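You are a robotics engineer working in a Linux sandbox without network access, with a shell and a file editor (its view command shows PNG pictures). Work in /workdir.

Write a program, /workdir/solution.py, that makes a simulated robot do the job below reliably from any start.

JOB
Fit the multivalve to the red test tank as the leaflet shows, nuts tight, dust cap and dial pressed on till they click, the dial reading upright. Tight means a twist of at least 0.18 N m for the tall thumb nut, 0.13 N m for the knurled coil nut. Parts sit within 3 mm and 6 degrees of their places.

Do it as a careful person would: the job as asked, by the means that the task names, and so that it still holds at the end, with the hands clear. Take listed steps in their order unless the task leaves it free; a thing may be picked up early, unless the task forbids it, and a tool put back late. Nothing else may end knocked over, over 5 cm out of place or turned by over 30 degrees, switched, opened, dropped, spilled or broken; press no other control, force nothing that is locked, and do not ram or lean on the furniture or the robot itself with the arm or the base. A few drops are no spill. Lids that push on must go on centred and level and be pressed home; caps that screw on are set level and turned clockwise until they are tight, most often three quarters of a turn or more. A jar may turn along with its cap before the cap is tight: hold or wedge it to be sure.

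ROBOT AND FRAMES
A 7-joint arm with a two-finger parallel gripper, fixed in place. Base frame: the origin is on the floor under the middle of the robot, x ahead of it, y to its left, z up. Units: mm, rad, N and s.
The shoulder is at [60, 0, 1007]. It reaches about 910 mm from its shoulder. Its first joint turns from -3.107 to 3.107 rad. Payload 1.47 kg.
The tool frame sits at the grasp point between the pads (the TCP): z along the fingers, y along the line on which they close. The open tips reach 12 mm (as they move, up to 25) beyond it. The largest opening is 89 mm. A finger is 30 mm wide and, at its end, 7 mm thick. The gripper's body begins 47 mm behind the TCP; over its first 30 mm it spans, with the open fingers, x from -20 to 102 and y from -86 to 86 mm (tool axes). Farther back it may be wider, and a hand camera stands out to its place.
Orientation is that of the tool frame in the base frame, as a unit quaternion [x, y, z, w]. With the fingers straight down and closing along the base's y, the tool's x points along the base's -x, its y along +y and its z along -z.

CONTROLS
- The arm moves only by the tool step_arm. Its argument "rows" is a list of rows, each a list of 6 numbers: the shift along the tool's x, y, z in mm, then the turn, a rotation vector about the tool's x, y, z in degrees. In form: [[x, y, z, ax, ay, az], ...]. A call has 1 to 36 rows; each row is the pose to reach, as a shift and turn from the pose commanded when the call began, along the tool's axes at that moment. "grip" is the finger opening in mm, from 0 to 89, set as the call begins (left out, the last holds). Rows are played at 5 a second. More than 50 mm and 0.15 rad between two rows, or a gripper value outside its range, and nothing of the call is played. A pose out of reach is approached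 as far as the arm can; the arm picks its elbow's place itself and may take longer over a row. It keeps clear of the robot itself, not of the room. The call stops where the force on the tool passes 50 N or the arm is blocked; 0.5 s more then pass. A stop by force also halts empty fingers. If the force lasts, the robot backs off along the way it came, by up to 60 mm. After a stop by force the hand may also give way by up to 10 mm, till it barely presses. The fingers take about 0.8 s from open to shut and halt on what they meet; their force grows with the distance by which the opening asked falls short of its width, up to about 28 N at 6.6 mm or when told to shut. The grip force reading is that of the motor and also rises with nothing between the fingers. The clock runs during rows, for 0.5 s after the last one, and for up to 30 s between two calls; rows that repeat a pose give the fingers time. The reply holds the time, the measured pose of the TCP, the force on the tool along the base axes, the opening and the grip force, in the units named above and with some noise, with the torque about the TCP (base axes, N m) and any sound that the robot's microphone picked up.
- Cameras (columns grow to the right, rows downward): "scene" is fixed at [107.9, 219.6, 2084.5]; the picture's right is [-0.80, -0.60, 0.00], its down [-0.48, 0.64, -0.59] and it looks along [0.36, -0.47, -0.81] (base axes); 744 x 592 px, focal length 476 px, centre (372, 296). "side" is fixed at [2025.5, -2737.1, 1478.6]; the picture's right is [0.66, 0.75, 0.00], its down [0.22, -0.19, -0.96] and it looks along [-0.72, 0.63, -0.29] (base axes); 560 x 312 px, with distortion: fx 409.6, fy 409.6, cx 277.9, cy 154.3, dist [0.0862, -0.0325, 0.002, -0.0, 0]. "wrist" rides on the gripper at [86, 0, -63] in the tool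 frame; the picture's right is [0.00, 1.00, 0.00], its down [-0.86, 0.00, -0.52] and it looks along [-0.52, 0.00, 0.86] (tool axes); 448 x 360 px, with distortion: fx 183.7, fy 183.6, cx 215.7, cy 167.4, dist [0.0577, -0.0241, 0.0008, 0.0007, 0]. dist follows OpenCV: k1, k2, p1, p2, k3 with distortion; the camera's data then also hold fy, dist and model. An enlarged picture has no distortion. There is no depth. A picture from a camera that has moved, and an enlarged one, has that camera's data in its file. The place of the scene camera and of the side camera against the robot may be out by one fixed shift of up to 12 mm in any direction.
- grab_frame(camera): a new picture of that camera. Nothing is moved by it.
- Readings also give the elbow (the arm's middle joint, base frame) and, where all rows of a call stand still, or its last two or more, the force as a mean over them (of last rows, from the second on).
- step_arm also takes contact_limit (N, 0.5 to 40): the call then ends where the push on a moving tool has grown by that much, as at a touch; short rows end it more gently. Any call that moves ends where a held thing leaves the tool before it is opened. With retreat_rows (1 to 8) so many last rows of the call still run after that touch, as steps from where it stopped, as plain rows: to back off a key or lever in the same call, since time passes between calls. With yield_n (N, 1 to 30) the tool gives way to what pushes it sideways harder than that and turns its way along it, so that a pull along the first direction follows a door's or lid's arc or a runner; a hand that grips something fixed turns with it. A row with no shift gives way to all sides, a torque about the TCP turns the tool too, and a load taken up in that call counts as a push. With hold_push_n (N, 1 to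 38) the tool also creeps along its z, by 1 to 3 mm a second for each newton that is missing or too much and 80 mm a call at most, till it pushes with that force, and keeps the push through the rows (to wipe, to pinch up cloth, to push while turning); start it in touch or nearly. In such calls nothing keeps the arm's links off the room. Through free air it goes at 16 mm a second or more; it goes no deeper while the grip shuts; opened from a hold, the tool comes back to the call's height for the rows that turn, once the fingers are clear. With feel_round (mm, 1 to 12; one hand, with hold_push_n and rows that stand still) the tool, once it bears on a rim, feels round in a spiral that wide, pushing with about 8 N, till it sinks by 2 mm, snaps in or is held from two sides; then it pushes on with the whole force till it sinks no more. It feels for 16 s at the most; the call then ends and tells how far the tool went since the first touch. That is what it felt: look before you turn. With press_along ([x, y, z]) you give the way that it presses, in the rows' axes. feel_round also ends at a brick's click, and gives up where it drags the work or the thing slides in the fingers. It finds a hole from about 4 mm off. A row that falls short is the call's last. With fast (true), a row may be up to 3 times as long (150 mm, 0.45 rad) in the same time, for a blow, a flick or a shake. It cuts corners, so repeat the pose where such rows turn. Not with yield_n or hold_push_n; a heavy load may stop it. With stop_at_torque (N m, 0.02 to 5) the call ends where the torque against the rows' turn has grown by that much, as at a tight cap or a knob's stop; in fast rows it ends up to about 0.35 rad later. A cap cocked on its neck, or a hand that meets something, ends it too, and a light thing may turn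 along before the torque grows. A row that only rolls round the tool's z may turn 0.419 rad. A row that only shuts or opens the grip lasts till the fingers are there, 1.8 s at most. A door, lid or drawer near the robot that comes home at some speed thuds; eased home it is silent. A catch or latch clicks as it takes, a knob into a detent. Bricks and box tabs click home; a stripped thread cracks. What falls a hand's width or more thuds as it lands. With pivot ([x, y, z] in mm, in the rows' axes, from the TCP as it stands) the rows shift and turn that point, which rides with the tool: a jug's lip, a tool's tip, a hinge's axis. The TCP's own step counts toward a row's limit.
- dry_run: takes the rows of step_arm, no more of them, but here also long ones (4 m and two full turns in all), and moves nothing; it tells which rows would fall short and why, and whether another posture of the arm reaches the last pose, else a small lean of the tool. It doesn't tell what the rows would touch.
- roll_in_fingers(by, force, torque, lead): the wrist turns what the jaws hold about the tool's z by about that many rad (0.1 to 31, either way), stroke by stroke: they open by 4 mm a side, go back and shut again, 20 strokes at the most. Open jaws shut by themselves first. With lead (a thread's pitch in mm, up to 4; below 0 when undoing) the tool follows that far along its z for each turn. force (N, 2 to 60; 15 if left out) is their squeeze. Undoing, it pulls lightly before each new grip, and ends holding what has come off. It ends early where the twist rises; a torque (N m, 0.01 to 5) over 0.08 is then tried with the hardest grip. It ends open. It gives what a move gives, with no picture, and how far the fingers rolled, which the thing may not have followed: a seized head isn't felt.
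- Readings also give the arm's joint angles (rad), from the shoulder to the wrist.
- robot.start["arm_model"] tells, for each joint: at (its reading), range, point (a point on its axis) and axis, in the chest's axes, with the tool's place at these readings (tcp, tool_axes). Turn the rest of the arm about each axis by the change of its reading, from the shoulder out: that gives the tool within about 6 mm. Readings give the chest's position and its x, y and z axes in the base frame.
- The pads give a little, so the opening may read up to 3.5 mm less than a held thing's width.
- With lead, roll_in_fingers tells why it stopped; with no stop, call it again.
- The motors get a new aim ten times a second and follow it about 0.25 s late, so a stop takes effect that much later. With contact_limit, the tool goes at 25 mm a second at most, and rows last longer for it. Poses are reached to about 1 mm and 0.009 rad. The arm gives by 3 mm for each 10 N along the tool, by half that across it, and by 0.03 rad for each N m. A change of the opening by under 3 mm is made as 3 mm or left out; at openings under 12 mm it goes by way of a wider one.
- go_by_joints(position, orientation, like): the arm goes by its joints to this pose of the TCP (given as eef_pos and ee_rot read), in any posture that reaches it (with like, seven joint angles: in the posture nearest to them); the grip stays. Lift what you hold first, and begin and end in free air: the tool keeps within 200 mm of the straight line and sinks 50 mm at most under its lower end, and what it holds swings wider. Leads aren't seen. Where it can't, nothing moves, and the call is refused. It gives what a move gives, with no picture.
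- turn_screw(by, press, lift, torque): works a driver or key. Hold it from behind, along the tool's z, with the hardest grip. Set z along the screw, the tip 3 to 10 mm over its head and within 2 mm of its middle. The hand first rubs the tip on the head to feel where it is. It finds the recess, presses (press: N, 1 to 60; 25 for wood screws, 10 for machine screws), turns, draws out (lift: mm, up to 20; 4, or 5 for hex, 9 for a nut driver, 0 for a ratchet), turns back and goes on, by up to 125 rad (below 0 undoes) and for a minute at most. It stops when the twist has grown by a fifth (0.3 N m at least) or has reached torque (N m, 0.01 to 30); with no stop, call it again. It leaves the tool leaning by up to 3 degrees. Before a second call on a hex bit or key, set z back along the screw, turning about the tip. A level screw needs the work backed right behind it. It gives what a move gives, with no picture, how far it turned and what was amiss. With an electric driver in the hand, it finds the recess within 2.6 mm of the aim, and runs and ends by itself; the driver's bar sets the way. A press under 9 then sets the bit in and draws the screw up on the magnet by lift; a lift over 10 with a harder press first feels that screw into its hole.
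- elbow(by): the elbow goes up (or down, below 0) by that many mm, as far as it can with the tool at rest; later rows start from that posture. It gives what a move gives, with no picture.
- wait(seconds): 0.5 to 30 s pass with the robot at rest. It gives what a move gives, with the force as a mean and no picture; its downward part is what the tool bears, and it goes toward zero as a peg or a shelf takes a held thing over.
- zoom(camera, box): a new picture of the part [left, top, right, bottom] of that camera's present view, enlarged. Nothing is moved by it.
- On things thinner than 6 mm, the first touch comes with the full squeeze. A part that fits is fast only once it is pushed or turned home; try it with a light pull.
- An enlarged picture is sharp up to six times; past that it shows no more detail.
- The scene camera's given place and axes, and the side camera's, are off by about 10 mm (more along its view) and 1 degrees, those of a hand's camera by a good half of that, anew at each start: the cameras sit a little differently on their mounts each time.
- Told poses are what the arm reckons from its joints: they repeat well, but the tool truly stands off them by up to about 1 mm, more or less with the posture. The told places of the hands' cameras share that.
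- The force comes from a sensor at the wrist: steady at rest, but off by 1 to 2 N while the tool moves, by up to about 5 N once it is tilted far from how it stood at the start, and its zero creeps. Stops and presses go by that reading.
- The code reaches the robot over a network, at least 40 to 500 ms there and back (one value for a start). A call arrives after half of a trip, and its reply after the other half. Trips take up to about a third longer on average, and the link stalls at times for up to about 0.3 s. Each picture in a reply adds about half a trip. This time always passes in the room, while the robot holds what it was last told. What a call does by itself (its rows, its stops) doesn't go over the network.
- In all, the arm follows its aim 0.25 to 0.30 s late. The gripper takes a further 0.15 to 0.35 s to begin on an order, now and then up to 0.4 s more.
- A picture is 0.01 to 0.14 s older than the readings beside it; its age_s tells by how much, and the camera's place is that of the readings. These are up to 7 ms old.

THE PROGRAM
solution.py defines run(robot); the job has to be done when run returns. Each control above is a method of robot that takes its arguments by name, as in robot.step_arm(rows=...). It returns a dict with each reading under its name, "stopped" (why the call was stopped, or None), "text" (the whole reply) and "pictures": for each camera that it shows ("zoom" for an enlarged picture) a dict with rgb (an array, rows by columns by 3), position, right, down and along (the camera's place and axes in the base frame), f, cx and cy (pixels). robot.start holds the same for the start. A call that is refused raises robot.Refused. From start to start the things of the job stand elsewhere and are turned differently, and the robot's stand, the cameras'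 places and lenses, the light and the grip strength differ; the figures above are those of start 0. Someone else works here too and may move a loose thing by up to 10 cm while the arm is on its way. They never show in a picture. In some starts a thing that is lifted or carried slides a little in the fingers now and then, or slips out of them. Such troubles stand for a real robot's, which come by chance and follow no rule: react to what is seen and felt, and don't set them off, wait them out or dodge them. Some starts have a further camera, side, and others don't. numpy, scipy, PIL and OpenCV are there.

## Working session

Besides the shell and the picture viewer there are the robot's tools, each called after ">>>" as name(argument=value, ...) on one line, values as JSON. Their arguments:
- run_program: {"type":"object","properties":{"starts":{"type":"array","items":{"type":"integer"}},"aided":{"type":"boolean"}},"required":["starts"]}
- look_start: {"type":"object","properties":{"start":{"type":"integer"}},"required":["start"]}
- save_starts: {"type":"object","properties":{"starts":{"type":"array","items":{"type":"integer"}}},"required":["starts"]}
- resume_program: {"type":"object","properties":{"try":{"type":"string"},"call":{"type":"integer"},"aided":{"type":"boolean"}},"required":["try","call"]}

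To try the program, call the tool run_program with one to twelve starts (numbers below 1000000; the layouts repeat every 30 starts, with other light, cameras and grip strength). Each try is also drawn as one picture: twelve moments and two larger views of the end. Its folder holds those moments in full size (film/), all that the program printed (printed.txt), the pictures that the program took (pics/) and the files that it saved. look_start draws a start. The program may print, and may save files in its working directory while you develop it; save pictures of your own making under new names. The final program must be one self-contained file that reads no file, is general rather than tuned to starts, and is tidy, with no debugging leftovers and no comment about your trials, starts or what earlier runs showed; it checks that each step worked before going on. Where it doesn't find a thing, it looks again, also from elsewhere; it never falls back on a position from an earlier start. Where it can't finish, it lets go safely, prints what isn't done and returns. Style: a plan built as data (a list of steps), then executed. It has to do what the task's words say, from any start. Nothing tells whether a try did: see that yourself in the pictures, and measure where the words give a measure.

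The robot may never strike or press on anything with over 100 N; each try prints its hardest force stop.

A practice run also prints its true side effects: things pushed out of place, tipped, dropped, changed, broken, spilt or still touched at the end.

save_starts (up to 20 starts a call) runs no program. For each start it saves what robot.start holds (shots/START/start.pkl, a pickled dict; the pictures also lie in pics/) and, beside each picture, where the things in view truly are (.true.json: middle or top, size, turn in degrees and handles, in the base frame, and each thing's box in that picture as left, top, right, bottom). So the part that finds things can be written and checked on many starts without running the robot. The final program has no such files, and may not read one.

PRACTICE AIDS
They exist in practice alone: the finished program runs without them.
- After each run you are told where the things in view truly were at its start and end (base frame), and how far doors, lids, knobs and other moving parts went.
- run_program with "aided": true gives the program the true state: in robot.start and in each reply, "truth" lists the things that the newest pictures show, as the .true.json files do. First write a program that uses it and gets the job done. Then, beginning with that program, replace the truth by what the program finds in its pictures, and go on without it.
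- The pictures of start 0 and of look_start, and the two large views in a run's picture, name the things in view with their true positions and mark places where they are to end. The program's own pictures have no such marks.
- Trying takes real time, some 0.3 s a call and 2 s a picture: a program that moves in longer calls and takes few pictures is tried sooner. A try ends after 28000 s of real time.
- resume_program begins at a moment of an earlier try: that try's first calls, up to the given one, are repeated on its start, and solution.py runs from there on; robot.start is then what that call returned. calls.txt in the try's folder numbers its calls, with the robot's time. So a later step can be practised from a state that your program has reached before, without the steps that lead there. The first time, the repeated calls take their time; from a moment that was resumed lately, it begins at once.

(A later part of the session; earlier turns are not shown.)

View /tmp/a.png

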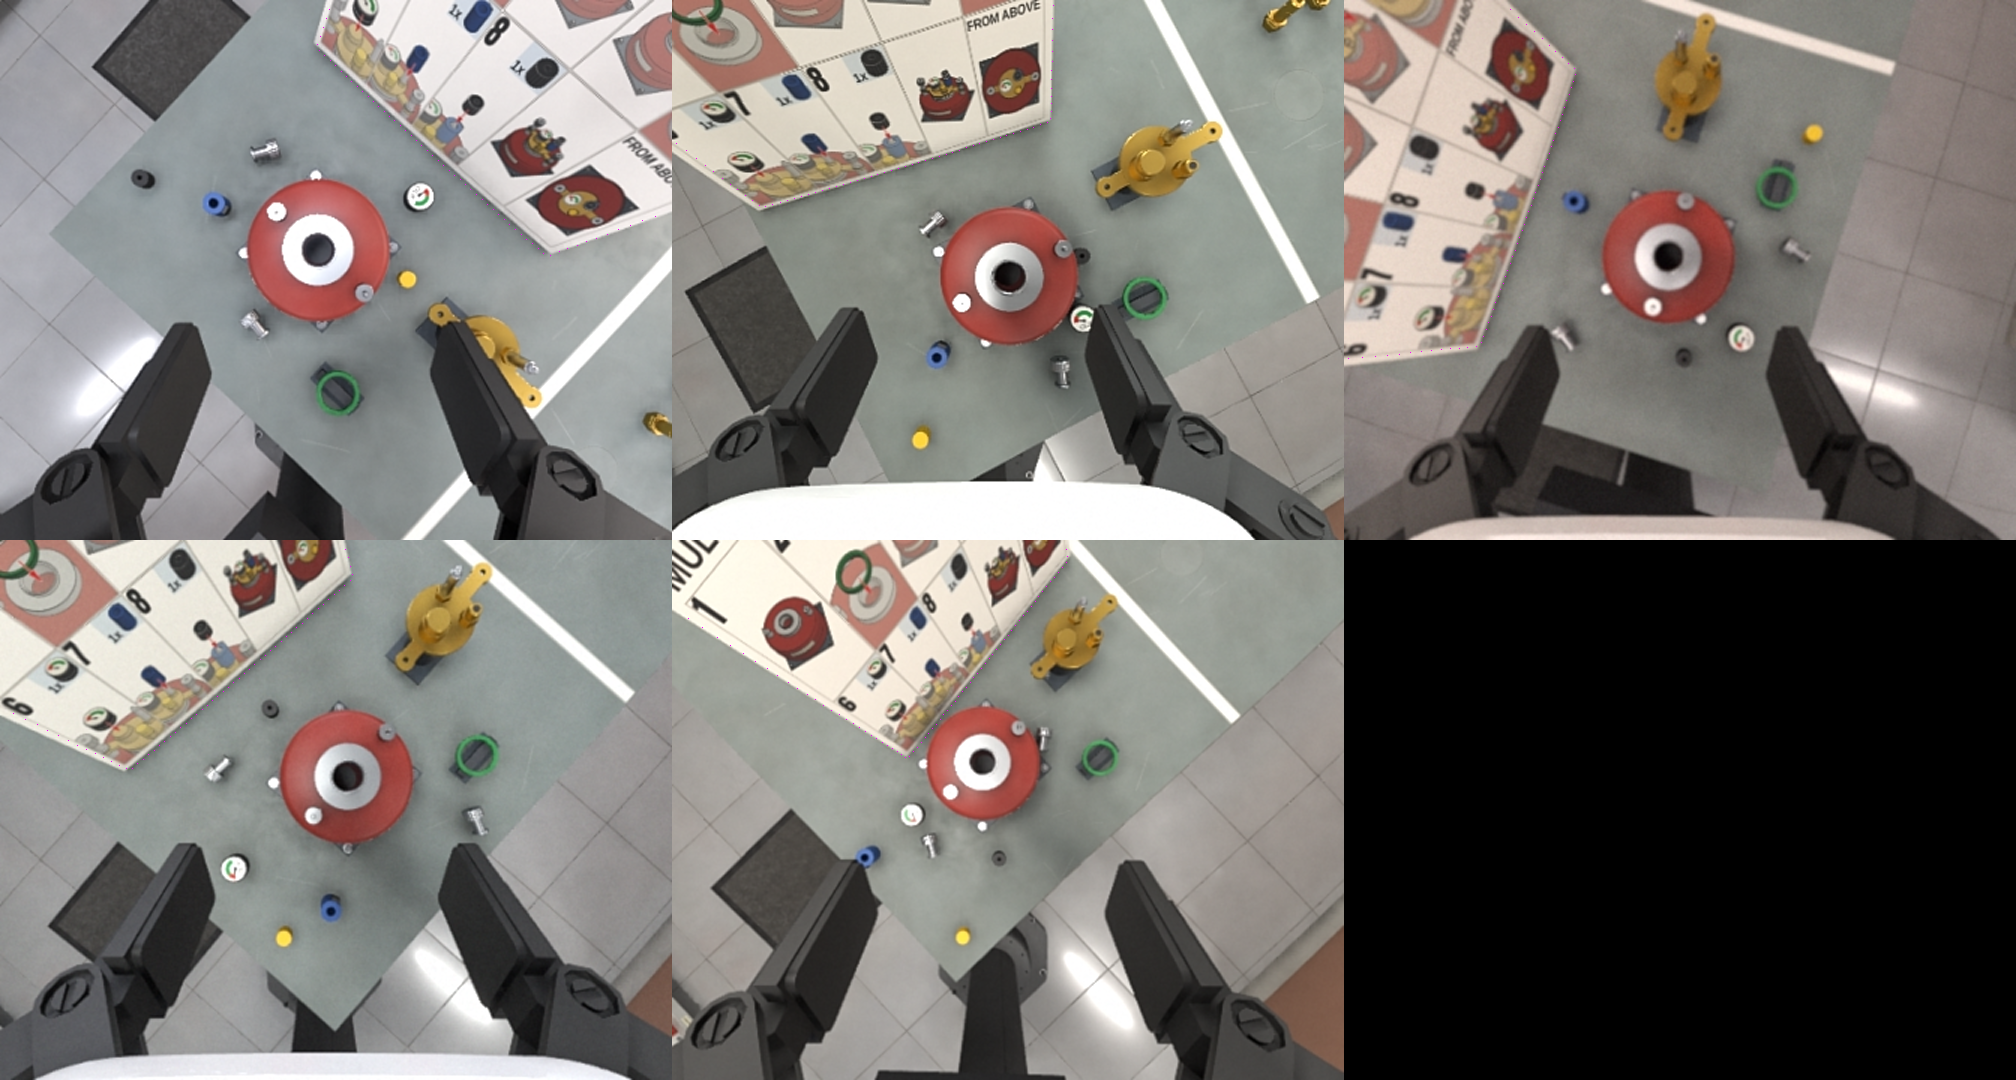

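```bash
cd /workdir && ls -la . src dev && wc -l src/* dev/*.py && cat src/10_geometry* src/20_shapes*
```

```text
.:
total 72
drwxr-xr-x  8 agent agent  4096 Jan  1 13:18 .
drwxr-xr-x 22 root  root   4096 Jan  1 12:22 ..
drwxr-xr-x  2 agent agent  4096 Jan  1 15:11 dev
drwxr-xr-x  2 agent agent  4096 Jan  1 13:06 pics
drwxr-xr-x 29 agent agent  4096 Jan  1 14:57 runs
drwxr-xr-x 22 agent agent  4096 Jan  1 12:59 shots
-rw-r--r--  1 agent agent 38968 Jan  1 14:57 solution.py
drwxr-xr-x  2 agent agent  4096 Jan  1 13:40 src
drwxr-xr-x  3 agent agent  4096 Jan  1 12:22 start0

dev:
total 132
drwxr-xr-x 2 agent agent 4096 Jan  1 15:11 .
drwxr-xr-x 8 agent agent 4096 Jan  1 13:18 ..
-rw-r--r-- 1 agent agent 4462 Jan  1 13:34 base.py
-rw-r--r-- 1 agent agent 1539 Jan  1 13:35 boot.py
-rw-r--r-- 1 agent agent  204 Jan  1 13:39 build.py
-rw-r--r-- 1 agent agent 1743 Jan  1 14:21 core.py
-rw-r--r-- 1 agent agent 4046 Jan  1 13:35 geom.py
-rw-r--r-- 1 agent agent 1113 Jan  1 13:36 geom14.pkl
-rw-r--r-- 1 agent agent 1113 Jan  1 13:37 geom14b.pkl
-rw-r--r-- 1 agent agent 4170 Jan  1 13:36 geom2.py
-rw-r--r-- 1 agent agent  923 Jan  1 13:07 lib.py
-rw-r--r-- 1 agent agent  695 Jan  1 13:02 mont.py
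-rw-r--r-- 1 agent agent 1201 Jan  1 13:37 ov.py
-rw-r--r-- 1 agent agent  144 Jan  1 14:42 pr.sh
-rw-r--r-- 1 agent agent 3450 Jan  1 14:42 rec.py
-rw-r--r-- 1 agent agent  540 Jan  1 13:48 show.py
-rw-r--r-- 1 agent agent  547 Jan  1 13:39 t1.py
-rw-r--r-- 1 agent agent  947 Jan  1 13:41 t2.py
-rw-r--r-- 1 agent agent  285 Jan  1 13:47 t3.py
-rw-r--r-- 1 agent agent  572 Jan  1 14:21 t4.py
-rw-r--r-- 1 agent agent  759 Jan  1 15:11 t5.py
-rw-r--r-- 1 agent agent  256 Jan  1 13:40 x1.py
-rw-r--r-- 1 agent agent 1115 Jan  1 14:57 x10.py
-rw-r--r-- 1 agent agent 2344 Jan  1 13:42 x2.py
-rw-r--r-- 1 agent agent 2144 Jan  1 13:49 x3.py
-rw-r--r-- 1 agent agent 2738 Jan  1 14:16 x4.py
-rw-r--r-- 1 agent agent 3858 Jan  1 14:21 x5.py
-rw-r--r-- 1 agent agent  827 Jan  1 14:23 x6.py
-rw-r--r-- 1 agent agent  762 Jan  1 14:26 x7.py
-rw-r--r-- 1 agent agent 2718 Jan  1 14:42 x8.py
-rw-r--r-- 1 agent agent 3517 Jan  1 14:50 x9.py

src:
total 48
drwxr-xr-x 2 agent agent  4096 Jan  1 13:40 .
drwxr-xr-x 8 agent agent  4096 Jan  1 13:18 ..
-rw-r--r-- 1 agent agent  6965 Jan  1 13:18 10_geometry.py
-rw-r--r-- 1 agent agent  3209 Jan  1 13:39 20_shapes.py
-rw-r--r-- 1 agent agent 10952 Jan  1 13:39 30_picture.py
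-rw-r--r-- 1 agent agent  5971 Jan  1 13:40 40_arm.py
-rw-r--r-- 1 agent agent  7302 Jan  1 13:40 50_eye.py
  213 src/10_geometry.py
   71 src/20_shapes.py
  232 src/30_picture.py
  130 src/40_arm.py
  143 src/50_eye.py
   77 dev/base.py
   20 dev/boot.py
    4 dev/build.py
   32 dev/core.py
   59 dev/geom.py
   59 dev/geom2.py
   20 dev/lib.py
   15 dev/mont.py
   16 dev/ov.py
   56 dev/rec.py
   11 dev/show.py
   10 dev/t1.py
   18 dev/t2.py
    9 dev/t3.py
   12 dev/t4.py
   10 dev/t5.py
    9 dev/x1.py
   21 dev/x10.py
   35 dev/x2.py
   31 dev/x3.py
   38 dev/x4.py
   56 dev/x5.py
   19 dev/x6.py
   17 dev/x7.py
   40 dev/x8.py
   50 dev/x9.py
 1533 total
"""Fits the multivalve to the red test tank in the order of the leaflet.

The wrist camera is calibrated on the tank, and every part is located by fitting the
edges of its shape to enlarged pictures. Lengths are in mm, poses are 4 x 4 matrices.
"""
from dataclasses import dataclass
from functools import lru_cache

import cv2
import numpy as np
from scipy import ndimage
from scipy.spatial.transform import Rotation

X, Y, Z = np.eye(3)
DEG = np.pi / 180


# ---------------------------------------------------------------- poses

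def unit(v):
    return v / (np.linalg.norm(v, axis=-1, keepdims=True) + 1e-12)


def length(v):
    return float(np.linalg.norm(v))


def wrap(angle):
    return (angle + np.pi) % (2 * np.pi) - np.pi


def heading(v):
    return float(np.arctan2(v[1], v[0]))


def between(a, b):
    return float(np.arccos(np.clip(unit(a) @ unit(b), -1, 1)))


def shift(x, y=None, z=None):
    pose = np.eye(4)
    pose[:3, 3] = x if y is None else (x, y, z)
    return pose


def turn(vector):
    pose = np.eye(4)
    pose[:3, :3] = cv2.Rodrigues(np.asarray(vector, float))[0]
    return pose


def turn_of(pose):
    return Rotation.from_matrix(pose[:3, :3]).as_rotvec()


def turn_between(a, b):
    """The rotation vector of the shortest turn from direction a to direction b."""
    return unit(np.cross(a, b)) * between(a, b)


def inverse(pose):
    result = np.eye(4)
    result[:3, :3] = pose[:3, :3].T
    result[:3, 3] = -pose[:3, :3].T @ pose[:3, 3]
    return result


def apply(pose, points):
    return np.asarray(points, float) @ pose[:3, :3].T + pose[:3, 3]


def place(pose):
    return pose[:3, 3]


def axis(pose):
    return pose[:3, 2]


def put_at(pose, point):
    result = pose.copy()
    result[:3, 3] = point
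    return result


def nudged(pose, change):
    """The pose after a shift and a turn, both given along its own axes."""
    return pose @ shift(change[:3]) @ turn(change[3:6])


def pointing_down(yaw):
    """A tool pose with the fingers straight down and the camera towards yaw."""
    return turn(Z * yaw) @ turn(X * np.pi)


# ---------------------------------------------------------------- solids

@dataclass(frozen=True)
class Tube:
    """An upright cylinder. edges: t top rim, b bottom rim, s sides, T and B the bore's rims."""
    x: float
    y: float
    radius: float
    low: float
    high: float
    bore: float = 0.0
    edges: str = "tsb"

    def distance(self, points):
        rho = np.hypot(points[..., 0] - self.x, points[..., 1] - self.y)
        across = np.maximum(rho - self.radius, self.bore - rho) if self.bore else rho - self.radius
        along = np.maximum(self.low - points[..., 2], points[..., 2] - self.high)
        outside = np.hypot(np.maximum(across, 0), np.maximum(along, 0))
        return outside + np.minimum(np.maximum(across, along), 0)

    def blocks(self, eye, rays, grow):
        ox, oy = eye[0] - self.x, eye[1] - self.y
        a = rays[:, 0] ** 2 + rays[:, 1] ** 2 + 1e-9
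        middle = -(ox * rays[:, 0] + oy * rays[:, 1]) / a

        def half_chord(radius):
            return np.sqrt(np.maximum(middle ** 2 - (ox * ox + oy * oy - radius ** 2) / a, 0))

        ends = (np.array([[self.low - grow], [self.high + grow]]) - eye[2]) / (rays[:, 2] + 1e-9)
        half = half_chord(self.radius + grow)
        enter = np.maximum(np.maximum(ends.min(0), middle - half), 0)
        leave = np.minimum(np.minimum(ends.max(0), middle + half), 1)
        hit = enter < leave
        if self.bore:
            half = half_chord(self.bore - grow)
            hit &= (enter < middle - half) | (leave > middle + half)
        return hit

    def outline(self, eye, spacing):
        pieces = []
        for code, radius, z in (("t", self.radius, self.high), ("b", self.radius, self.low),
                                ("T", self.bore, self.high), ("B", self.bore, self.low)):
            if code in self.edges:
                count = int(np.clip(2 * np.pi * radius / spacing, 12, 120))
                angles = np.arange(count) * 2 * np.pi / count
                cos, sin = np.cos(angles), np.sin(angles)
                pieces.append(np.c_[self.x + radius * cos, self.y + radius * sin,
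                                    np.full(count, z), -sin, cos, np.zeros(count)])
        away = np.hypot(eye[0] - self.x, eye[1] - self.y)
        if "s" in self.edges and away > 1.3 * self.radius:
            for side in (-1, 1):
                angle = heading((eye[0] - self.x, eye[1] - self.y)) + side * np.arccos(self.radius / away)
                x, y = self.x + self.radius * np.cos(angle), self.y + self.radius * np.sin(angle)
                pieces.append(segment((x, y, self.low), (x, y, self.high), spacing))
        return pieces

    def hull(self):
        angles = np.arange(24) * np.pi / 12
        return np.array([(self.x + self.radius * np.cos(a), self.y + self.radius * np.sin(a), z)
                         for a in angles for z in (self.low, self.high)])


@dataclass(frozen=True)
class Block:
    """A box between two corners. edges names the axes along which its edges show."""
    low: tuple
    high: tuple
    edges: str = "xyz"

    def distance(self, points):
        gap = np.maximum(np.array(self.low) - points, points - np.array(self.high))
        return np.linalg.norm(np.maximum(gap, 0), axis=-1) + np.minimum(gap.max(-1), 0)

    def blocks(self, eye, rays, grow):
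        a = (np.array(self.low) - grow - eye) / (rays + 1e-9)
        b = (np.array(self.high) + grow - eye) / (rays + 1e-9)
        return np.maximum(np.minimum(a, b).max(1), 0) < np.minimum(np.maximum(a, b).min(1), 1)

    def outline(self, eye, spacing):
        corners = self.hull()
        return [segment(corners[i], corners[i | bit], spacing)
                for name, bit in zip("xyz", (4, 2, 1)) if name in self.edges
                for i in range(8) if not i & bit]

    def hull(self):
        xs, ys, zs = zip(self.low, self.high)
        return np.array([(x, y, z) for x in xs for y in ys for z in zs], float)


def segment(a, b, spacing):
    """Points along a line, each followed by the line's direction."""
    a, b = np.asarray(a, float), np.asarray(b, float)
    count = int(np.clip(length(b - a) / spacing, 1, 60))
    steps = (np.arange(count)[:, None] + 0.5) / count
    return np.c_[a + (b - a) * steps, np.tile(unit(b - a), (count, 1))]


@lru_cache(maxsize=256)
def hull_of(shape):
    return np.vstack([solid.hull() for solid in shape])


def distance_to(shape, pose, points):
    local = apply(inverse(pose), points)
    return np.min([solid.distance(local) for solid in shape], axis=0)


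def hidden_by(shape, pose, eye, points, grow):
    """Which points are hidden from the eye by the shape, taken larger by grow."""
    back = inverse(pose)
    eye = apply(back, eye)
    rays = apply(back, points) - eye
    hidden = np.zeros(len(rays), bool)
    for solid in shape:
        hidden |= solid.blocks(eye, rays, grow)
    return hidden


# ---------------------------------------------------------------- the things of the job
# The tank's frame lies on its flange: x along the studs, y away from the label, z up.
# A part's frame lies on its axis at its underside; the valve's lies on top of its flange.

TANK_HEIGHT = 70.0
TANK_RADIUS = 85.0
STUDS = (-62.7, 70.3)
VALVE_SEAT = 11.0
DIAL_BOSS = (-17.5, 0.0)
FILLER = (17.8, -23.2)
COIL_POST = (20.8, 17.2)

TANK = (Tube(0, 0, 40.1, -8, 0, edges="t"),
        Tube(0, 0, 20.3, 0, 2.5, 17.9, "T"),
        *(Tube(x, 0, 9.9, -18, 4.8, edges="t") for x in STUDS),
        *(Tube(x, 0, 2.6, 5, 18, edges="") for x in STUDS),
        Tube(0, 0, TANK_RADIUS, -66, -17, edges=""),
        Tube(0, 0, 76, -17, -10, edges=""),
        Block((-78, -78, -70), (78, 78, -66), ""),
        *(Tube(x, y, 7.5, -66, -60, edges="") for x in (-67, 67) for y in (-67, 67)))

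VALVE = (Tube(0, 0, 39.9, -5.8, 0),
         *(Tube(x, 0, 11.3, -5.8, 0, 3.3, "tsbT") for x in STUDS),
         Block((-55, -9, -5.8), (-39, 9, 0), "x"),
         Block((39, -9, -5.8), (63, 9, 0), "x"),
         Tube(*DIAL_BOSS, 16.1, 0, 14.8, edges="ts"),
         Tube(*DIAL_BOSS, 13.6, 14.8, 20.4, edges="t"),
         Tube(*FILLER, 9.7, 0, 11, edges=""),
         Tube(*FILLER, 7.0, 11, 20.5, 4.0, "sT"),
         Tube(*COIL_POST, 8.7, 0, 6.5, edges=""),
         Tube(*COIL_POST, 6.0, 6.5, 32.8, edges="ts"),
         Tube(*COIL_POST, 2.5, 32.8, 40, edges=""),
         Tube(0, 0, 16, -62, -5.8, edges=""))
VALVE_STAND = (Tube(0, 0, 24.5, 0, 64, edges=""), Block((-42, -34, 0), (42, 34, 9), ""))

RING = (Tube(0, 0, 28, 0.4, 4.6, 21.4, "tsbTB"),)
RING_STAND = (Block((-42, -10, 0), (42, 10, 11), ""), Block((-45, -20, 0), (45, 20, 3), ""))

THUMB_NUT = (Tube(0, 0, 10.8, 0, 3.2, 3.3, "tsbB"),
             Tube(0, 0, 7.5, 3.2, 22, edges="s"),
             Tube(0, 0, 12.9, 22, 35, 2.8, "tsbT"))
DUST_CAP = (Tube(0, 0, 10.9, 0, 10, 8.0, "sbB"), Tube(0, 0, 10.9, 10, 15.8, edges="ts"))
DIAL = (Tube(0, 0, 18.5, 0, 6.5, 14.3, "sbB"), Tube(0, 0, 18.5, 6.5, 15.3, edges="s"),
        Tube(0, 0, 17.2, 15.3, 16.2, edges="t"))
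COIL = (Tube(0, 0, 14, 0.2, 26.8, 6.6, "tsbTB"), Block((-6, 12, 13), (6, 18, 25)))
COIL_NUT = (Tube(0, 0, 11.2, 0.2, 14.8, 3.0, "tsbT"),)

# The leaflet's frame lies at the middle of its foot, leaning back with the board.
LEAFLET_LEAN = turn(-X * 33 * DEG)
LEAFLET = (Block((-210, 0, 0), (210, 2, 315)),)
LEAFLET_ROOM = (Block((-210, 0, 0), (210, 110, 315)),)


def tip_reach(opening):
    """How far the fingertips stand beyond the TCP."""
    return float(np.sqrt(55.0 ** 2 - ((opening - 18) / 2) ** 2) - 30)


@lru_cache(maxsize=64)
def hand_in_view(opening):
    """The fingers and the gripper's body, as far as the wrist camera sees them."""
    tip, half = tip_reach(opening), opening / 2
    solids = [Block((-24, -54, -150), (24, 54, -46))]
    for side in (-1, 1):
        for x, inner, outer, low, high in ((16, 0, 7, tip - 42, tip), (8, 7, 14, tip - 55, tip - 8),
                                           (15, -4, 43, -75, tip - 42)):
            ys = sorted((side * (half + inner), side * (half + outer)))
            solids.append(Block((-x, ys[0], low), (x, ys[1], high)))
    return tuple(solids)
```

```bash
cd /workdir && cat src/30_picture* src/40_arm*
```

```text
# ---------------------------------------------------------------- pictures and edge fitting

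class Picture:
    """One camera picture. mount is the camera's error of place, shared by all of its pictures."""

    def __init__(self, data, mount=None, tool=None, opening=None):
        self.rgb = np.asarray(data["rgb"])
        self.smooth = cv2.GaussianBlur(self.rgb.astype(np.float32), (0, 0), 0.8)
        self.focal = np.array([data["f"], data.get("fy", data["f"])], float)
        self.centre = np.array([data["cx"], data["cy"]], float)
        self.dist = np.array(data.get("dist", np.zeros(5)), float)
        self.told = shift(data["position"])
        axes = np.c_[data["right"], data["down"], data["along"]]
        self.told[:3, :3] = Rotation.from_matrix(axes).as_matrix()
        self.mount = np.zeros(6) if mount is None else mount
        self.tool, self.opening = tool, opening
        self.slopes = {}

    @property
    def pose(self):
        return nudged(self.told, self.mount)

    @property
    def eye(self):
        return place(self.pose)

    def project(self, points, pose=None):
        """Pixel places of points; those far outside the view land far outside the picture."""
        local = apply(inverse(self.pose if pose is None else pose), points)
        flat = local[..., :2] / np.maximum(local[..., 2:], 1e-3)
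        if self.dist.any():
            k1, k2, p1, p2, _ = self.dist
            x, y = flat[..., 0], flat[..., 1]
            r2 = np.minimum(x * x + y * y, 3.0)
            gain = 1 + k1 * r2 + k2 * r2 * r2
            bent = np.stack([x * gain + 2 * p1 * x * y + p2 * (r2 + 2 * x * x),
                             y * gain + p1 * (r2 + 2 * y * y) + 2 * p2 * x * y], -1)
            flat = np.where(r2[..., None] < 3.0, bent, flat * 10)
        return np.clip(flat * self.focal + self.centre - 0.5, -3e4, 3e4)

    def rays(self, pixels):
        flat = (np.asarray(pixels, float).reshape(-1, 2) + 0.5 - self.centre) / self.focal
        if self.dist.any():
            flat = cv2.undistortPoints(flat[:, None], np.eye(3), self.dist)[:, 0]
        return unit(np.c_[flat, np.ones(len(flat))] @ self.pose[:3, :3].T)

    def on_level(self, pixels, height):
        rays = self.rays(pixels)
        return self.eye + rays * (height - self.eye[2]) / np.minimum(rays[:, 2:], -1e-3)

    def scale_at(self, point):
        """Pixels for each mm at that point."""
        return self.focal[0] / max((point - self.eye) @ axis(self.pose), 20.0)

    def shows(self, pixels, border=2):
        height, width = self.rgb.shape[:2]
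        return ((pixels[..., 0] > border) & (pixels[..., 0] < width - 1 - border)
                & (pixels[..., 1] > border) & (pixels[..., 1] < height - 1 - border))

    def slope_field(self, blur):
        """Products of the colour slopes (uu, uv, vv) after a blur of that many pixels."""
        blur = round(max(blur, 0.7) * 2) / 2
        if blur not in self.slopes:
            image = cv2.GaussianBlur(np.sqrt(self.rgb.astype(np.float32) + 8) * 22, (0, 0), blur)
            du, dv = (cv2.Sobel(image, -1, *order) * (blur / 8) for order in ((1, 0), (0, 1)))
            self.slopes[blur] = np.dstack([(a * b).mean(2) for a, b in ((du, du), (du, dv), (dv, dv))])
        return self.slopes[blur]

    def hides(self, points, others=()):
        """Which points lie behind the hand or behind other things."""
        hidden = np.zeros(len(points), bool)
        eye = self.eye
        if self.tool is not None:
            hidden |= hidden_by(hand_in_view(round(self.opening, 1)), self.tool, eye, points, 0.4)
        for shape, pose in others:
            hidden |= hidden_by(shape, pose, eye, points, -0.3)
        return hidden


def sample(image, pixels):
    """Values of an image at an array of pixel places."""
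    flat = pixels.reshape(-1, 2).astype(np.float32)
    padded = np.resize(flat, (-(-len(flat) // 1024), 1024, 2))
    values = cv2.remap(image, padded, None, cv2.INTER_LINEAR, borderMode=cv2.BORDER_REPLICATE)
    return values.reshape(-1, *image.shape[2:])[:len(flat)].reshape(pixels.shape[:-1] + image.shape[2:])


def visible_edges(picture, shape, pose, others, spacing):
    """Edge points of a shape that the picture shows: own places, pixels and pixel normals."""
    eye = apply(inverse(pose), picture.eye)
    edges = np.vstack([piece for solid in shape for piece in solid.outline(eye, spacing)])
    edges = edges[~hidden_by(shape, np.eye(4), eye, edges[:, :3], -0.05)]
    points = apply(pose, edges[:, :3])
    pixels = picture.project(points)
    keep = picture.shows(pixels) & ~picture.hides(points, others)
    edges, pixels = edges[keep], pixels[keep]
    along = unit(picture.project(apply(pose, edges[:, :3] + 0.05 * edges[:, 3:])) - pixels)
    return edges[:, :3], pixels, along[:, ::-1] * (1, -1)


def nearest_edges(picture, pixels, normals, reach):
    """Offset along each normal to a strong edge within reach pixels, and the edge's strength."""
    span = int(np.ceil(reach)) + 2
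    steps = np.arange(-span, span + 1)
    line = pixels[:, None] + normals[:, None] * steps[None, :, None]
    along = (normals[:, ::-1] * (1, -1))[:, None]
    profile = np.mean([sample(picture.smooth, line + along * k) for k in (-3, -1.5, 0, 1.5, 3)], axis=0)
    profile = np.sqrt(profile + 8) * 22
    slope = np.linalg.norm(profile[:, 2:] - profile[:, :-2], axis=2) / 3.5
    middle, before, after = slope[:, 1:-1], slope[:, :-2], slope[:, 2:]
    peak = (middle >= before) & (middle > after)
    worth = peak * middle / (middle + 10) * np.exp(-(steps[2:-2] / (reach + 0.5)) ** 2)
    index = np.arange(len(pixels)), worth.argmax(1)
    bend = np.minimum(before[index] + after[index] - 2 * middle[index], -1e-6)
    offset = steps[2:-2][index[1]] + np.clip(0.5 * (before[index] - after[index]) / bend, -1, 1)
    return offset, middle[index] * peak[index]


def grid(step, *reaches):
    """Shifts on a regular grid, up to the given reach along each axis."""
    axes = [np.arange(-(reach // step), reach // step + 1) * step for reach in reaches]
    return np.stack(np.meshgrid(*axes, indexing="ij"), -1).reshape(-1, len(axes))


def edge_scores(pictures, shape, pose, shifts, step, others=()):
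    """How well the shape's edges meet those of the pictures, for each shift of the pose."""
    total, count = np.zeros(len(shifts)), 0
    spacing = float(np.clip(np.ptp(hull_of(shape), axis=0).max() / 14, 1.8, 16.0))
    for picture in pictures:
        points, _, normals = visible_edges(picture, shape, pose, others, spacing)
        if len(points):
            pixels = picture.project(apply(pose, points) + shifts[:, None])
            field = sample(picture.slope_field(0.6 * step * picture.scale_at(place(pose))), pixels)
            u, v = normals.T
            across = np.maximum(field[..., 0] * u * u + 2 * field[..., 1] * u * v + field[..., 2] * v * v, 0)
            along = np.sqrt(np.maximum(field[..., 0] + field[..., 2] - across, 0))
            across = np.sqrt(across)
            total += (np.maximum(across - along, 0) / (across + 5) * picture.shows(pixels)).sum(1)
            count += len(points)
    return total / (count + 10)


def search(pictures, shape, poses, shifts, step, others=(), keep=1):
    """The best of the poses, each at its best shift, as (score, pose) pairs."""
    found = []
    for pose in poses:
        scores = edge_scores(pictures, shape, pose, shifts, step, others)
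        found.append((float(scores.max()), shift(shifts[scores.argmax()]) @ pose))
    return sorted(found, key=lambda pair: -pair[0])[:keep]


@dataclass
class Fit:
    pose: np.ndarray
    quality: float
    count: int


def refine(pictures, shape, pose, slack, others=(), reaches=(3, 2, 1.2, 0.8, 0.6), prior=None):
    """Fits a shape's edges to pictures.

    slack holds the expected error of the prior pose along and about its own axes;
    a zero keeps that value fixed.
    """
    slack = np.asarray(slack, float)
    free = np.flatnonzero(slack)
    prior = pose if prior is None else prior
    gap = inverse(prior) @ pose
    change = np.r_[place(gap), turn_of(gap)]
    spacing = float(np.clip(np.ptp(hull_of(shape), axis=0).max() / 40, 1.0, 2.0))
    for reach in reaches:
        pose = nudged(prior, change)
        matches = [match_edges(picture, shape, pose, others, spacing, reach) for picture in pictures]

        def errors(values):
            trial = nudged(prior, values)
            return np.concatenate([match.errors(trial) for match in matches])

        weights = np.concatenate([match.weights for match in matches])
        if len(weights) < 12:
            return Fit(pose, 0.0, len(weights))
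        change = robust_step(errors, change, free, slack, weights, reach)
    pose = nudged(prior, change)
    matches = [match_edges(picture, shape, pose, others, spacing, 0.6) for picture in pictures]
    support = np.concatenate([match.support for match in matches])
    return Fit(pose, float(support.mean()) if len(support) else 0.0, len(support))


@dataclass
class Match:
    """Edge points of a shape, paired with the edges found beside them in a picture."""
    picture: Picture
    points: np.ndarray
    found: np.ndarray
    normals: np.ndarray
    weights: np.ndarray
    support: np.ndarray
    scale: float

    def errors(self, pose, camera=None):
        pixels = self.picture.project(apply(pose, self.points), camera)
        return ((pixels - self.found) * self.normals).sum(1) / self.scale


def match_edges(picture, shape, pose, others, spacing, reach):
    points, pixels, normals = visible_edges(picture, shape, pose, others, spacing)
    if not len(points):
        return Match(picture, points, pixels, normals, np.zeros(0), np.zeros(0), 1.0)
    scale = picture.scale_at(apply(pose, points.mean(0)))
    offset, strength = nearest_edges(picture, pixels, normals, max(reach * scale, 1.5))
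    weights = strength ** 2 / (strength ** 2 + 3.0 ** 2)
    support = weights * np.exp(-0.5 * (offset / max(0.4 * scale, 0.8)) ** 2)
    return Match(picture, points, pixels + normals * offset[:, None], normals, weights, support, scale)


def robust_step(errors, values, free, slack, weights, reach):
    """Reweighted least squares on errors (mm), with a pull of each value towards zero."""
    residual = errors(values)
    nudges = np.minimum(slack[free], 1.0) * 1e-3
    slopes = np.array([(errors(values + np.eye(len(values))[i] * step) - residual) / step
                       for i, step in zip(free, nudges)]).T
    step = np.zeros(len(free))
    for width in reach * np.array([1.0, 0.6, 0.4, 0.3, 0.3]):
        left = residual + slopes @ step
        trust = weights / (1 + (left / width) ** 2) ** 2 / max(0.8, reach) ** 2
        normal = slopes.T @ (slopes * trust[:, None]) + np.diag(slack[free] ** -2.0)
        step = -np.linalg.solve(normal, slopes.T @ (trust * residual) + values[free] / slack[free] ** 2)
    values = values.copy()
    values[free] += step
    return values


# ---------------------------------------------------------------- the arm

class Setback(Exception):
    """A step did not go as planned and has to be tried anew."""


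class Dropped(Setback):
    """The held part has left the fingers."""


class Arm:
    """Moves the tool to poses in the base frame and keeps the latest readings."""

    def __init__(self, robot):
        self.robot = robot
        self.sounds = []
        self._take(robot.start)
        self.aim = self.pose
        model = robot.start["arm_model"]
        joints = np.array(model["point"])
        self.shoulder = np.array(robot.start["chest position"]) + joints[0]
        self.upper_arm = length(joints[3] - joints[1])
        self.forearm = length(joints[5] - joints[3])
        hand_axis = np.array(model["axis"][6])
        hand = np.array(model["tcp"]) - joints[5]
        self.hand_length = float(hand @ hand_axis)
        self.hand_offset = length(hand - hand_axis * self.hand_length)

    def _take(self, reply):
        self.reply = reply
        self.pose = shift(reply["eef_pos"])
        self.pose[:3, :3] = Rotation.from_quat(reply["ee_rot"]).as_matrix()
        self.opening = reply["opening"]
        self.force = np.array(reply.get("mean force", reply["contact_force"]), float)
        self.sounds += [line for line in reply["text"].splitlines() if line.startswith("heard")]

    def heard(self, sound):
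        return any(sound in line for line in self.sounds)

    def call(self, control, **arguments):
        """Runs a control that steers by itself; the aim is then where the tool stands."""
        self._take(getattr(self.robot, control)(**arguments))
        self.aim = self.pose
        return self.reply

    def rows(self, poses, start=None):
        back = inverse(self.aim if start is None else start)
        return [[round(float(value), 3) for value in (*place(back @ pose), *turn_of(back @ pose) / DEG)]
                for pose in poses]

    def step(self, poses, **options):
        """One step_arm call through the poses; returns why it stopped, if it did."""
        self._take(self.robot.step_arm(rows=self.rows(poses), **options))
        gap = inverse(poses[-1]) @ self.pose
        if self.reply["stopped"] or "measured one" in self.reply["text"] or length(place(gap)) > 8:
            self.aim = self.pose
        elif length(self.force) < 4:
            self.aim = nudged(poses[-1], 0.2 * np.r_[place(gap), turn_of(gap)])
        else:
            self.aim = poses[-1]
        stop = self.reply["stopped"] or ""
        if "left the tool" in stop:
            raise Dropped("the part slipped out of the fingers")
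        return stop

    def bearing(self, point):
        return heading(point - self.shoulder)

    def angles(self, pose):
        """The tool's lean from straight down, and its yaw, counted on from the arm's bearing."""
        lean = turn_between(-Z, axis(pose))
        yaw = heading((turn(-lean) @ pose)[:3, 0])
        bearing = self.bearing(place(pose))
        return lean, bearing + wrap(yaw - bearing)

    def path(self, start, end, stride=45.0, swing=0.13):
        """Poses from start to end, along a straight line, that keep the wrist off its stop."""
        (lean0, yaw0), (lean1, yaw1) = self.angles(start), self.angles(end)
        if start is self.aim:
            roll = self.reply["joint angles"][6]
            yaw0 += 2 * np.pi * np.round((self.bearing(place(start)) - roll - yaw0) / (2 * np.pi))
        if length(turn_of(inverse(start) @ end)) < 0.1:
            yaw1 = yaw0 + wrap(yaw1 - yaw0)
        way = place(end) - place(start)
        count = int(max(length(way) / stride, (length(lean1 - lean0) + abs(yaw1 - yaw0)) / swing)) + 1
        return [shift(place(start) + way * t) @ turn(lean0 + (lean1 - lean0) * t)
                @ pointing_down(yaw0 + (yaw1 - yaw0) * t) for t in np.arange(1, count + 1) / count]

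    def follow(self, poses, **options):
        """Plays poses in as many calls as they need; returns why it stopped, if it did."""
        while poses:
            count = min(len(poses), 35)
            turned = [length(turn_of(inverse(self.aim) @ pose)) > 2.8 for pose in poses[:count]]
            count = turned.index(True) + 1 if any(turned) else count
            part, poses = poses[:count], poses[count:]
            stop = self.step(part if poses else part + part[-1:], **options)
            if stop or length(place(self.pose) - place(part[-1])) > 8:
                return stop or "fell short"
        return ""

    def go(self, *waypoints, stride=45.0, **options):
        poses, start = [], self.aim
        for end in waypoints:
            poses += self.path(start, end, stride)
            start = end
        stop = self.follow(poses, **options)
        if stop:
            raise Setback(f"the arm did not get through: {stop}")

    def grip(self, opening, rows=1):
        self.step([self.aim] * rows, grip=float(np.clip(opening, 0, 89)))

    def posture(self, pose):
        """Wrist place, stretch, wrist twist, bend and roll with the elbow up (approximate)."""
        z = axis(pose)
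        outward = turn(turn_between(-Z, z))[:3, :3] @ unit((place(pose) - self.shoulder) * (1, 1, 0))
        for _ in range(5):
            wrist = place(pose) - z * self.hand_length - outward * self.hand_offset
            stretch = length(wrist - self.shoulder)
            line = unit(wrist - self.shoulder)
            side = unit(np.cross(Z, line))
            cosine = (stretch ** 2 + self.forearm ** 2 - self.upper_arm ** 2) / (2 * stretch * self.forearm)
            forearm = turn(side * (np.arccos(np.clip(cosine, -1, 1)) + 0.22))[:3, :3] @ line
            across = unit(forearm - z * (forearm @ z))
            outward = unit(outward + across * np.sign(across @ outward + 1e-9))
        twist = between(np.cross(outward, z), side)
        bend = np.arctan2(forearm @ outward, forearm @ z)
        return wrist, stretch, twist, float(bend), between(outward, pose[:3, 0])
```

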